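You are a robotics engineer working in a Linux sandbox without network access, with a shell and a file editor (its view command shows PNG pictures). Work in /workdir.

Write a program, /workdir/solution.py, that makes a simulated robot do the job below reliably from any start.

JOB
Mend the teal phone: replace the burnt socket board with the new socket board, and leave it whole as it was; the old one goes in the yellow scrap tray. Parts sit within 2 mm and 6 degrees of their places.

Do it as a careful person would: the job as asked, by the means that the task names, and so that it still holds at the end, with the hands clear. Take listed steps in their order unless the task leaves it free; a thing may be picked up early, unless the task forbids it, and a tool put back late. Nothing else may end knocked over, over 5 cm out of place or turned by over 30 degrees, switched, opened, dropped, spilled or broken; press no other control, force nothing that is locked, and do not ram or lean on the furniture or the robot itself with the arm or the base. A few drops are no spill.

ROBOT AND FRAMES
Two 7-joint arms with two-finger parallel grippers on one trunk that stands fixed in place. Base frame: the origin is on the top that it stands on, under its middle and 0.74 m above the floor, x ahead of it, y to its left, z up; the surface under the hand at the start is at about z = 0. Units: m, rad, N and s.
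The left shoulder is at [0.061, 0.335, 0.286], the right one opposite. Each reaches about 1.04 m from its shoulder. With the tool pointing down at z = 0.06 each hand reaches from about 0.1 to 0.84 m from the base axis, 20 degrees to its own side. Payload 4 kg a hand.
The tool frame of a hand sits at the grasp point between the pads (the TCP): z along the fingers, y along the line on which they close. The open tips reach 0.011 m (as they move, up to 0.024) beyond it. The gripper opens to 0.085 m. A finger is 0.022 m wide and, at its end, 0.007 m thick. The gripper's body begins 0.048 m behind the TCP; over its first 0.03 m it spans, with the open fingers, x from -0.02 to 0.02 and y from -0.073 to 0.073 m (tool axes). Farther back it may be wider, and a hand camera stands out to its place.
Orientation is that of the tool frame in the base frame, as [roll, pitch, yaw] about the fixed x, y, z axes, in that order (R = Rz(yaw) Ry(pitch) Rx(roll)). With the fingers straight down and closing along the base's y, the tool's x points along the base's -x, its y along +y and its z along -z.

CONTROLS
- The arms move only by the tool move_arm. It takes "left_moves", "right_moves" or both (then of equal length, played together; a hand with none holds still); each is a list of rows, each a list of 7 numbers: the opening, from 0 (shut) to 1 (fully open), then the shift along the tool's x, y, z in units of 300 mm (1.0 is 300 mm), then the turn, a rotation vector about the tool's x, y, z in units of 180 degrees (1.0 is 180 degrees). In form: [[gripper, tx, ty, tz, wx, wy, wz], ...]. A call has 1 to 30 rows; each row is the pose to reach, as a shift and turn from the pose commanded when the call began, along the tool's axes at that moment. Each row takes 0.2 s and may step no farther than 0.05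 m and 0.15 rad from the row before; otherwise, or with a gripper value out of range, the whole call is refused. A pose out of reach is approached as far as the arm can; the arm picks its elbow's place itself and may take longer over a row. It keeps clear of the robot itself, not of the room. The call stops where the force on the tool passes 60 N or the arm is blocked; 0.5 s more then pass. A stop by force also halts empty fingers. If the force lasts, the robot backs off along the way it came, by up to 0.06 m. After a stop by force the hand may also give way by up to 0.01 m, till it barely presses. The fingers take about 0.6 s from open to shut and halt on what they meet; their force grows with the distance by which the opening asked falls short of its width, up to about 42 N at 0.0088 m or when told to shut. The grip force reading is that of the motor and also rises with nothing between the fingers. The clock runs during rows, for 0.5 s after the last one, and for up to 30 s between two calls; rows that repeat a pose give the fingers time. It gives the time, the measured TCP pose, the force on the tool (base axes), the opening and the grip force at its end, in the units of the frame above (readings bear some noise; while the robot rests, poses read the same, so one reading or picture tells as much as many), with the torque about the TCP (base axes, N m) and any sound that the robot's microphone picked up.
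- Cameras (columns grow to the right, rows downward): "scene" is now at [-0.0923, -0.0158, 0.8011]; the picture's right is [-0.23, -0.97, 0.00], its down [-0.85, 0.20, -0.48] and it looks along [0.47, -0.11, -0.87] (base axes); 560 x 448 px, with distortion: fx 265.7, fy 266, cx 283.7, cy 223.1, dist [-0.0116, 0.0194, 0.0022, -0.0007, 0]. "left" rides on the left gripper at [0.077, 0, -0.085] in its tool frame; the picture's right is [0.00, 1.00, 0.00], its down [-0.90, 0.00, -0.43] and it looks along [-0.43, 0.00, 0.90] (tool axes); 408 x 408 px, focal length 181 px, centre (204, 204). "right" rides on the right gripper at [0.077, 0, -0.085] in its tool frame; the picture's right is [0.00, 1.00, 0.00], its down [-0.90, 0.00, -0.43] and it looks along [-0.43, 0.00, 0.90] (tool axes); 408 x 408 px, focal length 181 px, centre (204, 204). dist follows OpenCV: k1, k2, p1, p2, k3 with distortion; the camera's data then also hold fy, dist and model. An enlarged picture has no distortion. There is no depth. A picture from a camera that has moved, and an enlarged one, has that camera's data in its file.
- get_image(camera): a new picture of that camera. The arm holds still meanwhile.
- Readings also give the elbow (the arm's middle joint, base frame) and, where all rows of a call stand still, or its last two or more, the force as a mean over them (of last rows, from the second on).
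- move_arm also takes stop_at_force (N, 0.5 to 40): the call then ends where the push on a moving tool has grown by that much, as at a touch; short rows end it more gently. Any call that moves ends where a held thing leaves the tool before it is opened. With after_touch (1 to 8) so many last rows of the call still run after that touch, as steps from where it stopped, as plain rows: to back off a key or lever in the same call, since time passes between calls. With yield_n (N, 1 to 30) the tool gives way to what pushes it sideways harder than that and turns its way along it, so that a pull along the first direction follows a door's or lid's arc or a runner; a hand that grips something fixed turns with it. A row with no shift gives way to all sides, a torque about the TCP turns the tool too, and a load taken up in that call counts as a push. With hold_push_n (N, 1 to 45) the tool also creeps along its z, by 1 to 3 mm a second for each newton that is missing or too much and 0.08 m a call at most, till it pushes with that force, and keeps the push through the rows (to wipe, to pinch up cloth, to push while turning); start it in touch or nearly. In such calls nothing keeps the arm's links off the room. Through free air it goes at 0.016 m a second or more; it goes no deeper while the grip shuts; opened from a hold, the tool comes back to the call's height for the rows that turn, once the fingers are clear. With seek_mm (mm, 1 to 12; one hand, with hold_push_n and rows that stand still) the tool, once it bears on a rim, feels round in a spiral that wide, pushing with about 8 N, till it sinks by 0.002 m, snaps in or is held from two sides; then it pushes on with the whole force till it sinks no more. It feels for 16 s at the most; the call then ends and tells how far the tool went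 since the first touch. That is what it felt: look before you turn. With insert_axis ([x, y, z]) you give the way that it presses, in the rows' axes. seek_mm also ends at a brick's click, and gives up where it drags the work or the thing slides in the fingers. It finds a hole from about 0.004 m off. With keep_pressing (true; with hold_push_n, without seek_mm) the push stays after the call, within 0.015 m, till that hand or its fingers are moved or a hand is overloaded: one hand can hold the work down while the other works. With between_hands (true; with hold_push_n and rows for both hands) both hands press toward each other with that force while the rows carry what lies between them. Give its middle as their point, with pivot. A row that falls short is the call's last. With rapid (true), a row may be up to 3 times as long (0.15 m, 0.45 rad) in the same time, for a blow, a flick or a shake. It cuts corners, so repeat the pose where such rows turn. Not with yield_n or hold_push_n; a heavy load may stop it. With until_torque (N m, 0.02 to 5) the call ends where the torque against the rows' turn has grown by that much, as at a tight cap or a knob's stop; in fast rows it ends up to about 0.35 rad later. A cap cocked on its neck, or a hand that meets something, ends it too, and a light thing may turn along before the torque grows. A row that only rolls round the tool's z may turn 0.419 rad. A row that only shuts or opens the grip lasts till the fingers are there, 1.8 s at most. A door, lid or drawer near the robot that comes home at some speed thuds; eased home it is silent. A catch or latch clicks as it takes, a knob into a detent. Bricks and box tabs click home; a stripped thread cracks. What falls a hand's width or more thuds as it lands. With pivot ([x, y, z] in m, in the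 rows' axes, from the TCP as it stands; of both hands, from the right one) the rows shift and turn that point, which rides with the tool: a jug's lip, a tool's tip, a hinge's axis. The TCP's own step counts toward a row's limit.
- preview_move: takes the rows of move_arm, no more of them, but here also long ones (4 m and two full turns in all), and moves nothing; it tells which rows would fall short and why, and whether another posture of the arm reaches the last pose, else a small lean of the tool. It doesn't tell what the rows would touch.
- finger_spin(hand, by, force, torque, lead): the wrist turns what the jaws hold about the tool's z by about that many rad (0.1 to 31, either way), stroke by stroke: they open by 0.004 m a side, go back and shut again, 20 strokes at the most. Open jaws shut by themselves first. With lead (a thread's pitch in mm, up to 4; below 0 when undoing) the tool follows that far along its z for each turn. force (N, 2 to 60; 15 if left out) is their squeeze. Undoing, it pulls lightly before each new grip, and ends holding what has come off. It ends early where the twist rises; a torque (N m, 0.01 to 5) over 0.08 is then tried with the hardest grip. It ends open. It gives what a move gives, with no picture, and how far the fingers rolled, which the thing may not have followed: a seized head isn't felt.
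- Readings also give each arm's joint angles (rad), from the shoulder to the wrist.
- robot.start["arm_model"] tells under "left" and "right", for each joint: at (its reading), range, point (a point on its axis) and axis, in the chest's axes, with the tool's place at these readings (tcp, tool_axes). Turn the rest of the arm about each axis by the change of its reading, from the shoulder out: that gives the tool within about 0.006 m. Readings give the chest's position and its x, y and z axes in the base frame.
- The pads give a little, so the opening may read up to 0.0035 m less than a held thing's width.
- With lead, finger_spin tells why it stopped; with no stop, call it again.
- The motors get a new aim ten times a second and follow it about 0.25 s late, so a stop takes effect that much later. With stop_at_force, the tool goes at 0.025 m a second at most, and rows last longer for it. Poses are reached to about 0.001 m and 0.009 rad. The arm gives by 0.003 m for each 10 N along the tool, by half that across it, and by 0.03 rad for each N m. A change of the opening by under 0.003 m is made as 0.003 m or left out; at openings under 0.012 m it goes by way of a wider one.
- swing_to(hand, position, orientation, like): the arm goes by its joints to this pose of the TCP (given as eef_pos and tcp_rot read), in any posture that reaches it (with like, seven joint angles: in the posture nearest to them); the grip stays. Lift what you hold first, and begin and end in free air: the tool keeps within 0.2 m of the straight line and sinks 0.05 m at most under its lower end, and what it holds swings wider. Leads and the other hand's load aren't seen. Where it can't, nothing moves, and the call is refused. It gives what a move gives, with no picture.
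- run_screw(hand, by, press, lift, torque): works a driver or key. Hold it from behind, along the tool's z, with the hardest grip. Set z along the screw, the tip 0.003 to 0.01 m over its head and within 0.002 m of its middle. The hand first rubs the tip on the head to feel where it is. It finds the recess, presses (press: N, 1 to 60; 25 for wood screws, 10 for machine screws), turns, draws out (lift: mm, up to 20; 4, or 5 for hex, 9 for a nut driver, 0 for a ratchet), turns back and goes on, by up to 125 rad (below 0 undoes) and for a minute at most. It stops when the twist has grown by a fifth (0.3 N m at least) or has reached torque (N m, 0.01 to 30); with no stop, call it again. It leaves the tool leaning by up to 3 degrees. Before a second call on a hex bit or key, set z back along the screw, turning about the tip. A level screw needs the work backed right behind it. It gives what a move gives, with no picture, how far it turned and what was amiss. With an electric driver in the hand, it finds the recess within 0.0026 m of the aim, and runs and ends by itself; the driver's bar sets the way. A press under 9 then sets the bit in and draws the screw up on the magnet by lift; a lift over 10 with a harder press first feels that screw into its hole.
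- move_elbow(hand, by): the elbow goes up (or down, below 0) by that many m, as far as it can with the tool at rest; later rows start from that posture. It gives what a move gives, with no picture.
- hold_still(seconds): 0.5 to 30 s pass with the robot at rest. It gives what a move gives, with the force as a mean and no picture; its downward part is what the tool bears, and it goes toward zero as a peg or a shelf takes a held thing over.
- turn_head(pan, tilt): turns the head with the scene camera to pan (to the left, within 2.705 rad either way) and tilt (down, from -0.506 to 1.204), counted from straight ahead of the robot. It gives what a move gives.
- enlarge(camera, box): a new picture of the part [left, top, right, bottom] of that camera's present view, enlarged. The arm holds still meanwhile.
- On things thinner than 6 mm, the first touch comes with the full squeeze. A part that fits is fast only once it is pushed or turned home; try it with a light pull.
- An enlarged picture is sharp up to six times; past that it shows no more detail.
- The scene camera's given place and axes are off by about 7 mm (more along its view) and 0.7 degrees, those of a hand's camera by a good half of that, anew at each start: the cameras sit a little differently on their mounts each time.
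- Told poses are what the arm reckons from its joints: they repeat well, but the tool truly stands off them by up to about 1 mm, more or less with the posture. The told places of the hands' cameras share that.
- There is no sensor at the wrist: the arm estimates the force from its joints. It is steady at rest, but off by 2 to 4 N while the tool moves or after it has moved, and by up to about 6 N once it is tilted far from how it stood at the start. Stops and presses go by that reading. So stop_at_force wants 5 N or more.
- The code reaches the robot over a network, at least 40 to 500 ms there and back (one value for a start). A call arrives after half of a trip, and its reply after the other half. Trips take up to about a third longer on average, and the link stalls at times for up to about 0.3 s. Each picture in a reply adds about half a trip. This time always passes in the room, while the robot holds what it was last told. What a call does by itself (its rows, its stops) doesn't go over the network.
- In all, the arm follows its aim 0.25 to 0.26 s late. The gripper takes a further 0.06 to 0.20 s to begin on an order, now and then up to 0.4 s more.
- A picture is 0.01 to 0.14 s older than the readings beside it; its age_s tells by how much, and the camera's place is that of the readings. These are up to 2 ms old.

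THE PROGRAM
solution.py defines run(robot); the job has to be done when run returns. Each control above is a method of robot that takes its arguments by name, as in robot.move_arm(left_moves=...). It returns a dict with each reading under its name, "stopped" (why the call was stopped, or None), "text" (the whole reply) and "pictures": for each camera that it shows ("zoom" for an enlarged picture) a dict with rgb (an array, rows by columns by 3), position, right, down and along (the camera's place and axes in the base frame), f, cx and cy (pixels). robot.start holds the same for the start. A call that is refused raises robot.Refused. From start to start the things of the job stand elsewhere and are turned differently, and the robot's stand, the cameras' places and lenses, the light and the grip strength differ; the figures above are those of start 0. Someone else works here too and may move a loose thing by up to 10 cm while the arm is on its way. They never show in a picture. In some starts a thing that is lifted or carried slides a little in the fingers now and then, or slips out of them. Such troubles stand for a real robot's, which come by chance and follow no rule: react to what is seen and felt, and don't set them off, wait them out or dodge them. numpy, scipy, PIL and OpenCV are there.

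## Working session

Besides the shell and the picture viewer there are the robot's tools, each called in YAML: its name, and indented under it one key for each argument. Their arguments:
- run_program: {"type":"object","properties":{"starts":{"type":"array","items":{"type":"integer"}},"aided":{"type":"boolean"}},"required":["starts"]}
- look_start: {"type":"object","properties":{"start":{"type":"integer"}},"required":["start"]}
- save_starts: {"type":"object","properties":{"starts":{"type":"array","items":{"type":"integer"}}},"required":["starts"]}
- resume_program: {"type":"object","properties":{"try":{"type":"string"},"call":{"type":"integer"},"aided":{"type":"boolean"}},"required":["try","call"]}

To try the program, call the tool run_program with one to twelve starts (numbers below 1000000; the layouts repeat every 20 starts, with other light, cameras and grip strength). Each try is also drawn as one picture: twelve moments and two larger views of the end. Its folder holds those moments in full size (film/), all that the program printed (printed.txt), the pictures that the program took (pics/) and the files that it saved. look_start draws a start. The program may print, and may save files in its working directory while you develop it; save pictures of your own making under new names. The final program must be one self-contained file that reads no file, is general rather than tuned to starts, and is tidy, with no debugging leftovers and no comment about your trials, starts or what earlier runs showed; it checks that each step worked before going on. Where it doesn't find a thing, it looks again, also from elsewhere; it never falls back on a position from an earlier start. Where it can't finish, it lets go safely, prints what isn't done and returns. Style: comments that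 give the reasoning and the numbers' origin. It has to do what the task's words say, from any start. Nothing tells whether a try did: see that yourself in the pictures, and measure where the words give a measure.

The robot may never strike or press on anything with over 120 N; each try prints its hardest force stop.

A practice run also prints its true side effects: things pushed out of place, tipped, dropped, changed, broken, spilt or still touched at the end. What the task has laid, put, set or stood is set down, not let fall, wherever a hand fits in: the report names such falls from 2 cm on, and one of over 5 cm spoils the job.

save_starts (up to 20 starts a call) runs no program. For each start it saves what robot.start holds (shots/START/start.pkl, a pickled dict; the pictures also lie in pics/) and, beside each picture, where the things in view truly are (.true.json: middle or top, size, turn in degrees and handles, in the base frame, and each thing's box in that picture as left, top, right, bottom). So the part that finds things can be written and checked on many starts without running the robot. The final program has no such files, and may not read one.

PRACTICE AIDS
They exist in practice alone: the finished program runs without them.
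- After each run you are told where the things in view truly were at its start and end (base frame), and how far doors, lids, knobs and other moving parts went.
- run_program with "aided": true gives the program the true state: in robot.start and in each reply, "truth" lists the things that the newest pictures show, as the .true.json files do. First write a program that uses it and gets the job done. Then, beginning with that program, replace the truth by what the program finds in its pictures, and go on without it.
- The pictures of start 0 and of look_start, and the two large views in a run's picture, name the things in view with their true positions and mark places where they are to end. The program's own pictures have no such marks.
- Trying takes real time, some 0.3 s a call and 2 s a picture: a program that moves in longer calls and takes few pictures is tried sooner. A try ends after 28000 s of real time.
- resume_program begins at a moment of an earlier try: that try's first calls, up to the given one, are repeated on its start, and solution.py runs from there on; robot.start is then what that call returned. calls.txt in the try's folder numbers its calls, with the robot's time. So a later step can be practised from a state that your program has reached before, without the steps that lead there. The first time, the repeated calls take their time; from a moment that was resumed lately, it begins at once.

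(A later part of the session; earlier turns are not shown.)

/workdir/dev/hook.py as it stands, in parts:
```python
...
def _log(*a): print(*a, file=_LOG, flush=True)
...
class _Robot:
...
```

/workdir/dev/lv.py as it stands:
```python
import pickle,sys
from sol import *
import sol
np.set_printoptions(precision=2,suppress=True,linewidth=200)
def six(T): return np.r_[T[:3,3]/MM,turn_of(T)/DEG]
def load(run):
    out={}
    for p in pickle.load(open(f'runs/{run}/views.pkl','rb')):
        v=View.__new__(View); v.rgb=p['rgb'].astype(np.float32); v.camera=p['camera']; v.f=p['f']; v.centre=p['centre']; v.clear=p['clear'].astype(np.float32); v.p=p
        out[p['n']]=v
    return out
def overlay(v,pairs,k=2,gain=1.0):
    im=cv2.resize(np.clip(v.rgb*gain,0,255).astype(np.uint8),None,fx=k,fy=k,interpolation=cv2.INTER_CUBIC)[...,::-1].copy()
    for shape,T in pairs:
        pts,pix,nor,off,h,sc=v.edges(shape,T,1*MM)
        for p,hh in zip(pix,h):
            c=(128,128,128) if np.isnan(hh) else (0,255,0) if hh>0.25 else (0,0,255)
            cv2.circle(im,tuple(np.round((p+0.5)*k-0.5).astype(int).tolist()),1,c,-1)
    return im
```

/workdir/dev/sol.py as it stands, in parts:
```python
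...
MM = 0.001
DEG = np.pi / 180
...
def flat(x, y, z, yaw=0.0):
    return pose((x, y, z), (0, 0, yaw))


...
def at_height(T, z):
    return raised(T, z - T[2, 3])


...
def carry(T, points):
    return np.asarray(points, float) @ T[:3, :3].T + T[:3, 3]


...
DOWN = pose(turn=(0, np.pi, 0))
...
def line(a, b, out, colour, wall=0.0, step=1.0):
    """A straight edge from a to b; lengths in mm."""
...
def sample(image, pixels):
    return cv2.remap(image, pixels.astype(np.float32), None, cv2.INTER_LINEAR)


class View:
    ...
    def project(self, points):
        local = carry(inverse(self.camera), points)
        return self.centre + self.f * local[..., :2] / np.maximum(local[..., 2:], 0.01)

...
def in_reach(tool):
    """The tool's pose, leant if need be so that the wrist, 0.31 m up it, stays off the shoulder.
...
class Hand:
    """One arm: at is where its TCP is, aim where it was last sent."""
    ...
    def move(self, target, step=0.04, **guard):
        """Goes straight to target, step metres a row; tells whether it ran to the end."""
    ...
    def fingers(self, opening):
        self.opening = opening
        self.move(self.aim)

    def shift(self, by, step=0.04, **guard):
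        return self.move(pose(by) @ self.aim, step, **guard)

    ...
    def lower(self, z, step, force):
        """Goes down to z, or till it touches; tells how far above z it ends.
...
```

```bash
cd /workdir && for s in 6 8 10 12 14 18; do echo == $s; grep RES runs/021_start$s/log.txt | cut -c1-130; done; grep -m1 RES runs/021_start6/log.txt; python3 - <<'E'
import subprocess,re,cv2,numpy as np,pickle
ims=[]
for s in (6,8,10,12,14,18):
    P={p['n']:p for p in pickle.load(open(f'runs/021_start{s}/views.pkl','rb'))}
    for n,name,t in pickle.load(open(f'runs/021_start{s}/truths.pkl','rb')):
        if t['tilt']>4:
            im=cv2.resize(P[n]['rgb'],(300,300),interpolation=cv2.INTER_AREA)[...,::-1].copy()
            cv2.putText(im,f"{s}/{n} {name} tilt {t['tilt']}",(4,14),0,0.5,(0,255,255),1); ims.append(im)
while len(ims)%5: ims.append(np.zeros_like(ims[0]))
cv2.imwrite('pics/a.png',np.vstack([np.hstack(ims[i:i+5]) for i in range(0,len(ims),5)]))
E
```

```text
== 6
RES 33 phone back in d25 rel [ 11. -76.   8.] yaw -100.0 tilt 7 {'size': [0.058, 0.124, 0.008], 'foot_top_z': [0.0, 0.017]}
RES 47 loudspeaker out d30 rel [-43.  11.  31.] yaw -89.0 tilt 4 {'size': [0.046, 0.03, 0.006], 'foot_top_z': [0.027, 0.036]}
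RES pick failed loudspeaker the fingers missed the loudspeaker
RES 81 burnt board out d56 rel [-73. -58.   6.] yaw -95.0 tilt 166 {'size': [0.04, 0.014, 0.003], 'foot_top_z': [0.0, 0.013]}
RES 99 new board in d27 rel [-39.  55.   8.] yaw -96.0 tilt 18 {'size': [0.04, 0.014, 0.003], 'foot_top_z': [0.0, 0.016]}
== 8
RES 33 phone back out d75 rel [-0. 74.  8.] yaw -85.0 tilt 8 {'size': [0.058, 0.124, 0.008], 'foot_top_z': [0.0, 0.017]}
RES 47 loudspeaker in d66 rel [-19. -80.   3.] yaw -80.0 tilt 180 {'size': [0.046, 0.03, 0.006], 'foot_top_z': [0.0, 0.006]}
RES 61 burnt board out d72 rel [-57. -55.   7.] yaw -125.0 tilt 166 {'size': [0.04, 0.014, 0.003], 'foot_top_z': [0.0, 0.013]}
RES 79 new board in d36 rel [-51.  57.   7.] yaw -111.0 tilt 16 {'size': [0.04, 0.014, 0.003], 'foot_top_z': [0.0, 0.015]}
== 10
RES 33 phone back in d18 rel [ -1. -40.  20.] yaw -91.0 tilt 36 {'size': [0.058, 0.124, 0.008], 'foot_top_z': [0.0, 0.04]}
RES pick failed loudspeaker the fingers missed the loudspeaker
RES pick failed burnt board the arm didn't get to its place
RES 103 new board in d38 rel [-54.  60.   7.] yaw -103.0 tilt 15 {'size': [0.04, 0.014, 0.003], 'foot_top_z': [0.0, 0.014]}
== 12
RES 33 phone back out d38 rel [ -6. -44.  20.] yaw -91.0 tilt 36 {'size': [0.058, 0.124, 0.008], 'foot_top_z': [0.0, 0.04]}
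RES pick failed loudspeaker the fingers met something above the loudspeaker
RES pick failed burnt board the burnt board isn't to be seen
RES 101 new board in d20 rel [-50.  47.  10.] yaw -89.0 tilt 0 {'size': [0.04, 0.014, 0.003], 'foot_top_z': [0.008, 0.011]}
RES pick failed new board the fingers didn't get down to the new board
== 14
RES 33 phone back in d37 rel [ -1. -64.   9.] yaw -93.0 tilt 10 {'size': [0.058, 0.124, 0.008], 'foot_top_z': [0.0, 0.019]}
RES 47 loudspeaker out d57 rel [-43. -57.  17.] yaw -72.0 tilt 10 {'size': [0.046, 0.03, 0.006], 'foot_top_z': [0.01, 0.025]}
RES 61 burnt board out d16 rel [-51.   0.  30.] yaw -89.0 tilt 0 {'size': [0.04, 0.014, 0.003], 'foot_top_z': [0.029, 0.032]}
RES 75 burnt board out d62 rel [-82. -73.   2.] yaw -137.0 tilt 0 {'size': [0.04, 0.014, 0.003], 'foot_top_z': [0.0, 0.003]}
RES pick failed burnt board the fingers didn't get down to the burnt board
RES 98 new board in d75 rel [-51.  83.   2.] yaw -89.0 tilt 0 {'size': [0.04, 0.014, 0.003], 'foot_top_z': [0.0, 0.003]}
RES 112 new board in d43 rel [-47.  55.   8.] yaw -126.0 tilt 160 {'size': [0.04, 0.014, 0.003], 'foot_top_z': [0.0, 0.016]}
== 18
RES 33 phone back out d57 rel [10. 64. 11.] yaw -85.0 tilt 4 {'size': [0.058, 0.124, 0.008], 'foot_top_z': [0.005, 0.017]}
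RES 47 loudspeaker out d26 rel [-45.   9.  33.] yaw -90.0 tilt 1 {'size': [0.046, 0.03, 0.006], 'foot_top_z': [0.029, 0.036]}
RES 60 loudspeaker out d48 rel [-58. -57.   9.] yaw -71.0 tilt 17 {'size': [0.046, 0.03, 0.006], 'foot_top_z': [-0.002, 0.019]}
RES 74 burnt board out d36 rel [-61.  -5.  30.] yaw -101.0 tilt 17 {'size': [0.04, 0.014, 0.003], 'foot_top_z': [0.025, 0.034]}
RES 33 phone back in d25 rel [ 11. -76.   8.] yaw -100.0 tilt 7 {'size': [0.058, 0.124, 0.008], 'foot_top_z': [0.0, 0.017]}
```

View /workdir/pics/a.png

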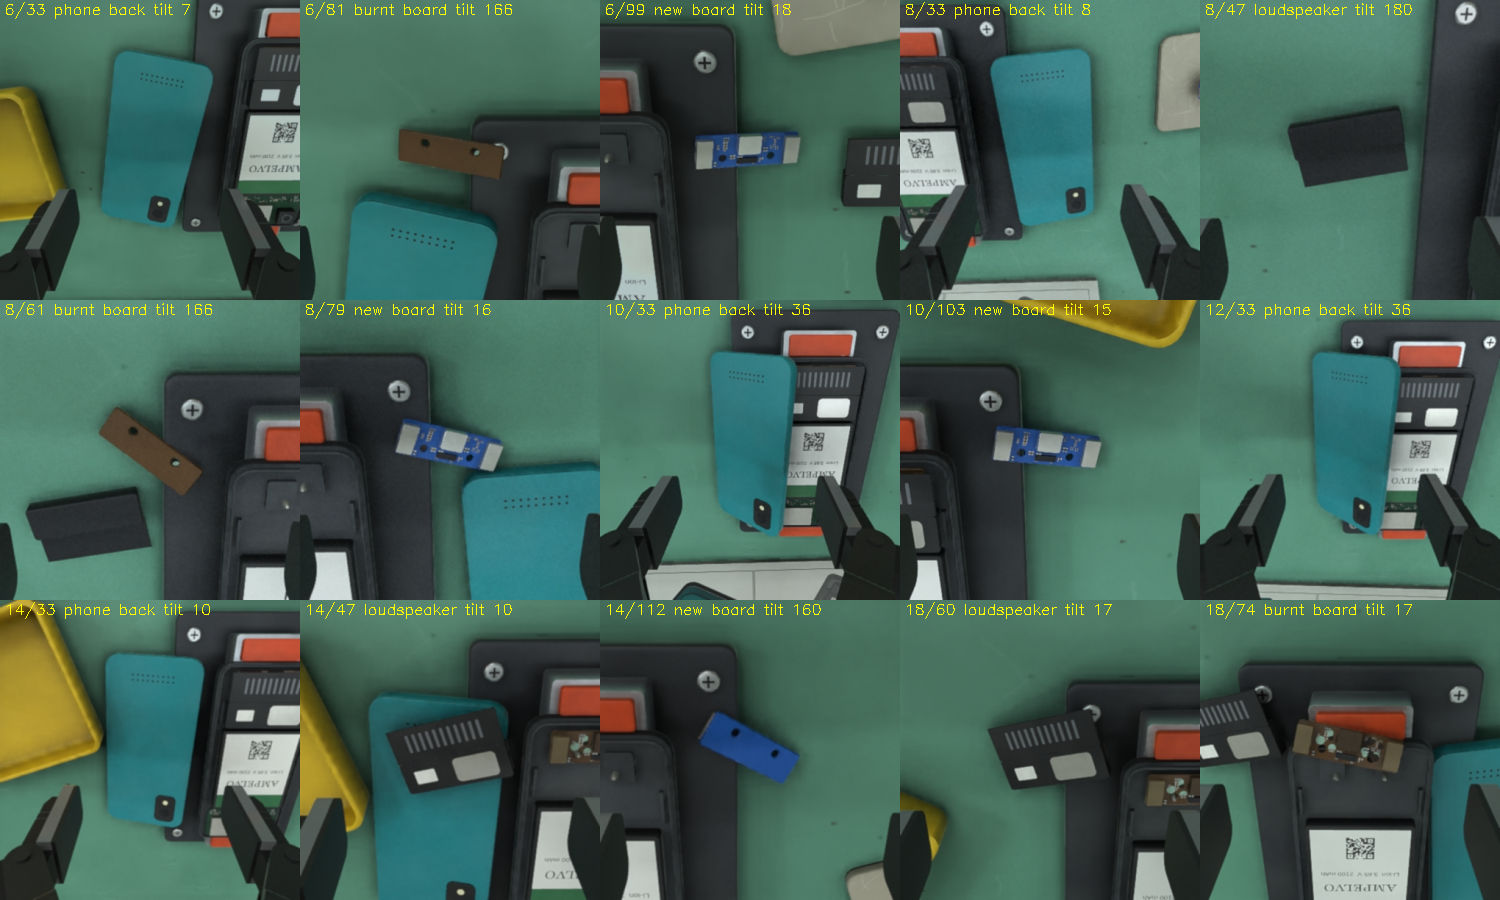

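```bash
cd /workdir && tail -3 runs/021_start6/calls.txt | cut -c1-200; tail -2 runs/021_start8/calls.txt | cut -c1-100; tail -2 runs/021_start10/calls.txt | cut -c1-100; cat > dev/xp.py <<'E'

def _truth(robot,name):
    for k in range(2):
        r=robot._r.get_image(camera=('right','scene')[k])
        for t in r['truth']:
            if name in t['name'] and 'centre' in t: return t
def _ts(t): return (np.array(t['centre'])*1000).round(0),'yaw',t['yaw'],'tilt',t['tilt']
E
cat > dev/r3.py <<'E'

def run(robot):
    robot=_Robot(robot)
    h=Hand(robot,'right')
    for name,dy,push in (('new socket',0.03,5),('burnt',-0.03,5),('phone back',-0.025,5),('loudspeaker',0.02,5),('loudspeaker',-0.02,10),('phone back',-0.01,12)):
        h.move(at_height(h.aim,0.08),0.02)
        t=_truth(robot,name); c=np.array(t['centre']); _log('RES before',name,*_ts(t))
        h.opening=0.0
        h.move(in_reach(flat(c[0],c[1],0.08)@DOWN)); h.fingers(0)
        h.lower(c[2]+0.024+0.012,0.01,10); h.lower(c[2]+0.02,1.5*MM,5)
        h.shift((0,dy,0),0.003,hold_push_n=push)
        h.aim=h.at
        h.move(at_height(h.aim,0.08),0.02)
        t=_truth(robot,name); _log('RES after',name,*_ts(t))
E
cat dev/sol.py dev/hook.py dev/xp.py dev/r3.py > solution.py
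```

```text
101 120.3 s get_image
102 121.1 s move_arm
103 121.1 s enlarge
82 89.9 s move_arm
83 89.9 s enlarge
104 176.2 s move_arm
105 176.4 s enlarge
```

resume_program:
  try: "021_start6"
  call: 103
  aided: true

```text
start 6: the program ran to its end; ended at 193 s after 60 calls; force stops 0; side effects: none; picture: runs/022_start6/film.png
truly, at the start (base frame, m): new socket board middle [0.164, 0.06, 0.015], turned -80.0 degrees; teal phone back middle [0.274, -0.04, 0.031], turned -90.0 degrees; yellow scrap tray top [0.292, -0.238, 0.004], turned -83.0 degrees; pencil middle [0.599, 0.236, 0.089], turned -9.0 degrees; pen middle [0.613, 0.208, 0.075], turned 49.0 degrees; pen middle [0.639, 0.204, 0.075], turned 111.0 degrees; pencil middle [0.662, 0.225, 0.089], turned 170.0 degrees; marker pen middle [0.627, 0.247, 0.072], turned 37.0 degrees; pen middle [0.649, 0.252, 0.075], turned -132.0 degrees; pot of pens middle [0.63, 0.231, 0.049], turned -70.0 degrees; leaflet middle [0.554, -0.165, 0.133], turned -89.0 degrees; yellow scrap tray middle [0.292, -0.238, 0.011], turned -83.0 degrees; blue metal sleeve middle [0.381, 0.285, 0.043], turned -90.0 degrees; purple round cell middle [0.304, 0.241, 0.037], turned -90.0 degrees; purple round cell middle [0.304, 0.273, 0.037], turned -90.0 degrees; purple round cell middle [0.304, 0.305, 0.037], turned -90.0 degrees
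truly, at the end (base frame, m): new socket board middle [0.237, 0.017, 0.007], turned -96.0 degrees; loudspeaker module middle [0.246, 0.075, 0.003], turned -89.0 degrees; teal phone back middle [0.284, -0.118, 0.008], turned -99.0 degrees; burnt socket board middle [0.204, -0.1, 0.006], turned -98.0 degrees; yellow scrap tray top [0.292, -0.238, 0.004], turned -83.0 degrees; yellow scrap tray middle [0.292, -0.238, 0.011], turned -83.0 degrees; small parts board middle [0.164, 0.06, 0.007], turned -80.0 degrees; leaflet middle [0.554, -0.165, 0.133], turned -89.0 degrees; purple round cell middle [0.304, 0.369, 0.037], turned -90.0 degrees; purple round cell middle [0.304, 0.337, 0.037], turned -90.0 degrees; blue metal sleeve middle [0.381, 0.285, 0.043], turned -90.0 degrees; purple round cell middle [0.304, 0.305, 0.037], turned -90.0 degrees; purple round cell middle [0.304, 0.273, 0.037], turned -90.0 degrees; leaflet middle [0.548, 0.5, 0.133], turned -90.0 degrees; purple round cell middle [0.304, 0.241, 0.037], turned -90.0 degrees; black cell holder middle [0.304, 0.305, 0.008], turned -90.0 degrees
```

```bash
cd /workdir && grep -v "truth\|PIC" runs/022_start6/log.txt | cut -c1-220 | grep -v " w0.* g[0-9]*$" | head -60;  sed -n 1,14p runs/022_start6/log.txt | cut -c1-250
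```

```text
1 t122 run<<module><_run_code [234.7  15.4  80.8] [0.1 0.3 0.1] F [-0.3  0.8 -1. ] w84.9 g0
RES before new socket [235.  15.   8.] yaw -96.0 tilt 18
5 t129 lower<run<<module> [235.2  15.2  34.4] [ 0.1  0.3 -0.3] F [ 0.3 -0.9  0.9] w0.0 g24 stopped in row 10 (right hand): the force on the tool changed by as much as was asked; the commanded pose now lies on the row's l
6 t130 lower<run<<module> [235.3  15.4  34.3] [ 0.1  0.3 -0.3] F [0.5 0.  1.8] w0.0 g24 stopped in row 4 (right hand): the force on the tool changed by as much as was asked; the commanded pose now lies on the row's line,
RES after new socket [237.  17.   7.] yaw -96.0 tilt 16
RES before burnt [201. -98.   6.] yaw -95.0 tilt 166
13 t142 lower<run<<module> [201.4 -98.4  32.9] [-0.   0.2  0.2] F [-0.4 -0.9 -0.5] w0.0 g24 stopped in row 9 (right hand): the force on the tool changed by as much as was asked; the commanded pose now lies on the row's l
14 t143 lower<run<<module> [201.5 -98.4  32.9] [-0.   0.2  0.2] F [ 0.1 -1.1 -0.5] w0.0 g24 stopped in row 3 (right hand): the force on the tool changed by as much as was asked; the commanded pose now lies on the row's l
RES after burnt [ 204. -100.    6.] yaw -98.0 tilt 166
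RES before phone back [ 285. -116.    8.] yaw -100.0 tilt 7
21 t154 lower<run<<module> [ 284.9 -115.9   36.7] [ 0.2 -0.3 -0.2] F [ 0.5 -1.5 -0.2] w0.0 g24 stopped in row 8 (right hand): the force on the tool changed by as much as was asked; the commanded pose now lies on the row'
22 t155 lower<run<<module> [ 284.8 -116.    36.7] [ 0.2 -0.3 -0.2] F [ 1.  -1.5 -0.5] w0.0 g25 stopped in row 3 (right hand): the force on the tool changed by as much as was asked; the commanded pose now lies on the row'
RES after phone back [ 285. -117.    8.] yaw -99.0 tilt 7
RES before loudspeaker [245.  75.   3.] yaw -89.0 tilt 0
29 t166 lower<run<<module> [244.3  74.3  30.1] [-0.1 -0.1 -0.1] F [1.3 0.4 0.3] w0.0 g24 stopped in row 9 (right hand): the force on the tool changed by as much as was asked; the commanded pose now lies on the row's line
30 t168 lower<run<<module> [244.3  74.4  30.1] [-0.1 -0.1 -0.1] F [ 0.3  0.7 -0.5] w0.0 g24 stopped in row 3 (right hand): the force on the tool changed by as much as was asked; the commanded pose now lies on the row's l
RES after loudspeaker [246.  94.   3.] yaw -89.0 tilt 0
RES before loudspeaker [246.  94.   3.] yaw -89.0 tilt 0
37 t178 lower<run<<module> [245.5  93.8  30. ] [-0.1 -0.1 -0.1] F [-1.6 -1.4  1. ] w0.0 g24 stopped in row 9 (right hand): the force on the tool changed by as much as was asked; the commanded pose now lies on the row's l
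38 t179 lower<run<<module> [245.5  94.   30.1] [-0.1 -0.1 -0.1] F [-1.6 -1.7  2.6] w0.0 g24 stopped in row 3 (right hand): the force on the tool changed by as much as was asked; the commanded pose now lies on the row's l
RES after loudspeaker [246.  75.   3.] yaw -89.0 tilt 0
RES before phone back [ 285. -117.    8.] yaw -99.0 tilt 7
45 t189 lower<run<<module> [ 284.9 -122.2   36. ] [-0.7  0.2 -0. ] F [1.5 0.7 1.6] w0.0 g24 stopped in row 8 (right hand): the force on the tool changed by as much as was asked; the commanded pose now lies on the row's l
46 t191 lower<run<<module> [ 284.9 -122.2   36. ] [-0.7  0.2 -0. ] F [1.  0.7 1. ] w0.0 g24 stopped in row 3 (right hand): the force on the tool changed by as much as was asked; the commanded pose now lies on the row's l
RES after phone back [ 284. -118.    8.] yaw -99.0 tilt 7
1 t122 run<<module><_run_code [234.7  15.4  80.8] [0.1 0.3 0.1] F [-0.3  0.8 -1. ] w84.9 g0
RES before new socket [235.  15.   8.] yaw -96.0 tilt 18
2 t124 run<<module><_run_code [235.5  14.6  80.4] [ 0.1  0.3 -0.3] F [-0.6 -0.2 -0.1] w0.0 g24
3 t124 fingers<run<<module> [235.6  14.7  80.5] [ 0.1  0.3 -0.3] F [-0.4 -0.3 -0.1] w0.0 g24
4 t126 lower<run<<module> [234.7  14.9  44.5] [ 0.1  0.4 -0.3] F [-0.3 -3.   0. ] w0.0 g24
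5 t129 lower<run<<module> [235.2  15.2  34.4] [ 0.1  0.3 -0.3] F [ 0.3 -0.9  0.9] w0.0 g24 stopped in row 10 (right hand): the force on the tool changed by as much as was asked; the commanded pose now lies on the row's line, as far along as the tool 
6 t130 lower<run<<module> [235.3  15.4  34.3] [ 0.1  0.3 -0.3] F [0.5 0.  1.8] w0.0 g24 stopped in row 4 (right hand): the force on the tool changed by as much as was asked; the commanded pose now lies on the row's line, as far along as the tool got
7 t133 run<<module><_run_code [235.1  45.7  25.4] [ 0.1  0.3 -0.3] F [-0.1 -1.9 -1.7] w0.0 g24
8 t134 run<<module><_run_code [235.6  44.8  80.1] [ 0.2  0.3 -0.4] F [ 1.5 -0.9 -1.4] w0.0 g24
RES after new socket [237.  17.   7.] yaw -96.0 tilt 16
9 t135 run<<module><_run_code [235.2  44.9  79.4] [ 0.1  0.3 -0.3] F [ 1.3 -0.8 -1. ] w0.0 g24
RES before burnt [201. -98.   6.] yaw -95.0 tilt 166
10 t136 run<<module><_run_code [201.6 -99.5  79.9] [0.1 0.1 0.2] F [ 0.4 -1.3 -1.9] w0.0 g24
11 t137 fingers<run<<module> [201.4 -99.   79.7] [-0.   0.2  0.2] F [ 0.3 -1.  -1.9] w0.0 g24
```

```bash
cd /workdir && for s in 3 5 6 11 12; do echo == $s; grep -B1 "hold off" runs/020_start$s/log.txt | grep -v "^--" | awk '/fit/{w=$2" "$3; next}{print w,$0}' | sed 's/check_grip<check_grip<//; s/ *hold off nominal//' | cut -c1-80 | paste -sd' ' | sed 's/ pick/\npick/g' | sed 's/  */ /g'; grep "lower<insert\|check_seated<fit_in<bring q" runs/020_start$s/log.txt | grep -v check_phone | sed 's/stopped in row.*/STOP/; s/  */ /g; s/fit check_seated<fit_in<bring \(q[0-9.]*\).* d /   seated \1 /' | cut -c1-110; done | head -90
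```

```text
== 3
pick q0.99 [0.04 0.12 0.01 0.23 0.62 0.17]
pick q1.00 [-0.49 0. -0.23 0.06 0.12 0.41]
pick q0.86 [ 0.25 0.49 -0.13 0. 0.37 -0.17]
pick q0.99 [-0.06 0.1 -0.89 0.05 1.18 0.41] insert q0.93 [ 0.05 0.24 -0.73 0.09 0.47 0.39]
pick q1.00 [-0.67 0.11 -0.12 0.15 -0.08 -0.01]
82 t131 lower<insert<fit_in [223.1 -40.4 51.6] [-0.1 -0.2 -0.6] F [-0.6 -1.8 7. ] w40.0 g33
    seated q1.00 [ 0.81 -0.42 -0.87 0.47 -0.03 -0.56]
== 5
pick q0.98 [ 0.47 0.47 -0.35 -0. 0.4 0.01]
pick q1.00 [ 0.24 0.37 -0.58 -0.08 0.28 -0.08]
pick q0.83 [-0.35 0.44 -0.56 0.2 0.6 -0.22]
pick q0.99 [ 0.7 0.39 0. 0.09 1.76 -0.54] insert q0.98 [ 0.47 0.23 0.02 0.13 1.37 -0.58]
pick q1.00 [-0.87 0.23 0.52 -0.21 0.44 -0.05] insert q1.00 [-0.61 0.06 0.63 -0.26 0.43 -0.09]
pick q0.98 [ 3.15 0.34 -0.2 0.06 0.43 -0.21] insert q0.69 [ 3.28 0.01 -0.36 0.04 0.69 -0.14]
80 t122 lower<insert<fit_in [223.2 -39.9 52. ] [0.1 0.1 0.3] F [ 2.8 -2.4 3.9] w40.0 g35 STOP
81 t123 lower<insert<fit_in [223.4 -39.6 51.8] [ 0.1 -0.1 0.3] F [ 1.6 -3.4 7.3] w40.0 g35
    seated q1.00 [ 0.86 0.41 -1.07 0.02 -0.21 0.02]
98 t146 lower<insert<fit_in [234. -40. 51.1] [ 0.1 -0.2 -0. ] F [ 1.6 -3.1 3.6] w45.9 g34 STOP
99 t147 lower<insert<fit_in [234.1 -39.9 51.1] [ 0.1 -0.2 -0. ] F [ 1.8 -3.4 5.1] w45.9 g35 STOP
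    seated q1.00 [-0.09 0.34 1.13 -0.27 0.09 0.23]
    seated q1.00 [-0.02 -0.02 0.1 -0.28 0.13 0.27]
164 t254 lower<insert<fit_in [271.6 -40.1 49.5] [-0.2 0.2 0.3] F [ 0.3 -2.2 2.7] w58.1 g35 STOP
165 t255 lower<insert<fit_in [271.7 -40. 49.5] [-0.2 0.2 0.3] F [ 0.7 -3.2 3.3] w58.1 g34 STOP
    seated q0.96 [-0.18 0.05 1.25 -0.46 0.61 0.15]
    seated q0.90 [ 0.25 0.09 0.11 -0.67 0.65 0.21]
== 6
pick q0.98 [ 0.47 -0.09 -0.31 0.16 0.22 -0.07]
pick q1.00 [-0.33 -0.06 -0.63 0.06 0.43 -0.25]
pick q0.94 [-0.31 -0.64 0.04 -0.1 0.69 -0.26]
pick q0.99 [ 0.17 -0.3 -0.27 -0.32 1.42 0.49] insert q0.99 [-0.06 -0.24 -0.04 -0.37 1.25 0.48]
pick q1.00 [ 0.45 0.02 -0.54 -0.17 0. 0.05] insert q1.00 [ 0.89 -0.05 -0.24 -0.24 0.06 0.07]
pick q0.98 [ 1.24 -0.09 -1.23 -0.05 0.34 0.01] insert q1.00 [ 0.88 -0.13 -0.76 -0.2 0.29 -0.01]
81 t115 lower<insert<fit_in [224.1 -39.8 51.8] [ 0. -0.1 -0.5] F [ 0.4 -0.3 -0.2] w39.9 g32 STOP
82 t116 lower<insert<fit_in [224.2 -39.6 51.7] [ 0. -0.2 -0.4] F [-0.1 -0.6 4.1] w39.9 g32
    seated q0.99 [ 1.01 0.34 -1.12 -0.09 0.33 -0.41]
99 t135 lower<insert<fit_in [234.1 -40.3 51.8] [ 0.1 0.1 -0.4] F [-1. 0.1 0.5] w45.9 g32 STOP
100 t136 lower<insert<fit_in [234.2 -40.1 51.8] [ 0.1 0.1 -0.4] F [-0.5 0.1 0. ] w45.9 g32 STOP
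    seated q1.00 [ 0.21 0.16 0.83 -0.31 0.32 -0.4 ]
    seated q1.00 [ 0.26 0.04 -0.28 -0.21 0.54 -0.41]
126 t164 lower<insert<fit_in [273.6 -40.1 49.8] [0.1 0.1 0.1] F [ 1.2 -1.2 -0.3] w57.9 g32 STOP
127 t166 lower<insert<fit_in [273.7 -40. 49.8] [0.1 0.1 0.1] F [ 1.7 -1.6 0.3] w57.9 g32 STOP
    seated q0.99 [-0.05 0.33 0.74 -0.21 0.54 0.07]
    seated q0.99 [ 0.2 -0.13 -0.5 -0.29 0.39 0.06]
== 11
pick q0.98 [ 0.45 0.13 0.25 -0.27 0.25 0.19]
pick q1.00 [-0.22 0.01 -0.31 -0.05 0.3 0.05]
pick q0.85 [ 0.12 0.12 -0.32 0.14 0.49 -0.06]
pick q1.00 [ 1.75 0.1 0.22 -0.03 1.77 0.26] insert q0.98 [ 2.03 0.1 0.41 -0.1 1.03 0.21]
pick q1.00 [ 1.04 -0.26 -0.52 0.03 0.15 -0.09] insert q1.00 [ 1.06 -0.12 -0.53 -0.02 0.16 -0.08]
pick q0.97 [ 2.75 0.33 -1.72 -0.4 1.14 0.02] insert q1.00 [ 1.68 0.04 -1.23 -0.51 0.58 -0.04]
83 t130 lower<insert<fit_in [271.9 -90.3 50.8] [-0.4 0.1 0.1] F [0.5 0.6 1.8] w40.0 g44 STOP
84 t131 lower<insert<fit_in [271.8 -90.5 50.8] [-0.2 -0.1 0.1] F [0.3 0.7 1.3] w40.0 g45 STOP
    seated q1.00 [ 0.65 -0.11 -1.01 0.02 0.25 -0.25]
101 t150 lower<insert<fit_in [282. -90.6 51.6] [-0.1 0.1 0. ] F [ 1. -1.3 0.9] w46.1 g46 STOP
102 t151 lower<insert<fit_in [282.3 -90.3 51.4] [-0.1 -0. 0.1] F [ 0.5 -1.8 5.4] w46.1 g45
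    seated q1.00 [ 0.28 0.24 0.93 -0.3 0.24 -0.22]
    seated q1.00 [ 0.16 -0. -0.12 -0.16 0.27 -0.23]
128 t180 lower<insert<fit_in [322.7 -91.1 50.2] [ 0.1 -0.1 0.1] F [ 1.2 -1.2 1.6] w57.9 g45 STOP
129 t181 lower<insert<fit_in [322.8 -91. 50.2] [ 0.1 -0.1 0.1] F [ 1.1 -1.1 1.8] w57.9 g45 STOP
    seated q0.99 [ 0.01 -0.38 1.17 -0.14 0.54 -0.08]
    seated q0.99 [ 0.01 -0.18 -0.33 0.26 0.88 -0. ]
== 12
pick q0.96 [ 0.46 -0.27 -0.6 -0.19 0.4 -0.05]
pick q1.00 [-0.37 -0.25 -0.28 -0.16 0.31 0.07]
pick q0.89 [ 0.32 -0.25 -0.92 0.08 0.61 -0.3 ]
pick q0.99 [ 0.26 0.23 -0.34 0.18 0.7 0.35] insert q1.00 [ 0.13 -0.17 -0.1 0.09 0.75 0.46]
pick q1.00 [ 0.34 0.05 -0.87 -0.22 0.13 0.03] insert q1.00 [ 0.42 -0.4 -0.99 -0.25 0.01 0.07]
pick q1.00 [ 1.32 -0.07 -0.23 -0.36 0.28 0.21] insert q0.99 [ 1.18 -0.05 0. -0.32 0.2 0.28]
80 t133 lower<insert<fit_in [273.1 -89.2 52.2] [-0.5 -0.3 -0.4] F [ 1.1 -0.2 2.3] w40.2 g33 STOP
81 t134 lower<insert<fit_in [273.2 -89.4 52.2] [-0.5 -0.3 -0.4] F [ 0.4 -0.6 2.1] w40.2 g34 STOP
    seated q0.99 [ 0.9 -0.15 -1.36 -0.31 0.05 -0.33]
98 t154 lower<insert<fit_in [282.8 -89.4 52.7] [0.2 0. 0.1] F [-1.4 0.1 2. ] w46.0 g34 STOP
99 t156 lower<insert<fit_in [282.9 -89.4 52.7] [0.2 0. 0.1] F [-1.3 0.2 2. ] w46.0 g34 STOP
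    seated q1.00 [-0.15 0.33 1.07 -0.01 -0. 0.06]
    seated q1.00 [ 0.01 -0.03 -0.06 -0.08 0.1 0.1 ]
126 t190 lower<insert<fit_in [323.2 -89.4 49.4] [ 0.2 0.1 -0.8] F [-0.6 0.4 1.6] w58.1 g34 STOP
127 t191 lower<insert<fit_in [323.4 -89.4 49.4] [ 0.2 0.1 -0.8] F [-0.1 0.1 1.7] w58.1 g34 STOP
    seated q0.99 [-0.25 0.54 0.88 -0.31 0.31 -0.5 ]
    seated q1.00 [-0.08 0.3 -0.44 0.25 0.59 -0.34]
```

```bash
cd /workdir && export PYTHONPATH=dev:$PYTHONPATH; cat >> dev/lv.py <<'E'
def rect(v,T,x,y,z=0.0,k=8,gain=1.0,grid=5):
    """top view in frame T; x down, y right (mm ranges)"""
    xs=np.arange(x[0],x[1],1/k); ys=np.arange(y[0],y[1],1/k)
    P=np.stack(np.broadcast_arrays(xs[:,None],ys[None,:],z),-1)*MM
    im=np.clip(sample(v.rgb,v.project(carry(T,P)))*gain,0,255).astype(np.uint8)[...,::-1].copy()
    for a in range(int(np.ceil(x[0]/grid))*grid,int(x[1]),grid):
        i=int((a-x[0])*k); cv2.line(im,(0,i),(8,i),(0,255,255),1); cv2.putText(im,str(a),(10,i+4),0,0.35,(0,255,255),1)
    for a in range(int(np.ceil(y[0]/grid))*grid,int(y[1]),grid):
        j=int((a-y[0])*k); cv2.line(im,(j,0),(j,8),(0,255,255),1); cv2.putText(im,str(a),(j-8,20),0,0.35,(0,255,255),1)
    return im
def hcat(ims):
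    h=max(i.shape[0] for i in ims); return np.hstack([np.pad(i,((0,h-i.shape[0]),(0,4),(0,0))) for i in ims])
E
python3 - <<'E'
from lv import *
V=load('021_start8'); 
ph=V[61].p['phone']
a=rect(V[61],ph,(-100,-10),(-90,0),-27,k=6,gain=1.8,grid=10)
b=rect(V[47],flat(0.305,-0.17,0.006,10*DEG),(-25,25),(-32,32),0,k=8,gain=3)
V=load('021_start14')
c=rect(V[112],V[112].p['phone'],(-90,-10),(10,90),-27,k=6,gain=1.8,grid=10)
cv2.imwrite('pics/a.png',hcat([a,b,c]))
E
```

```text
(no output)
```

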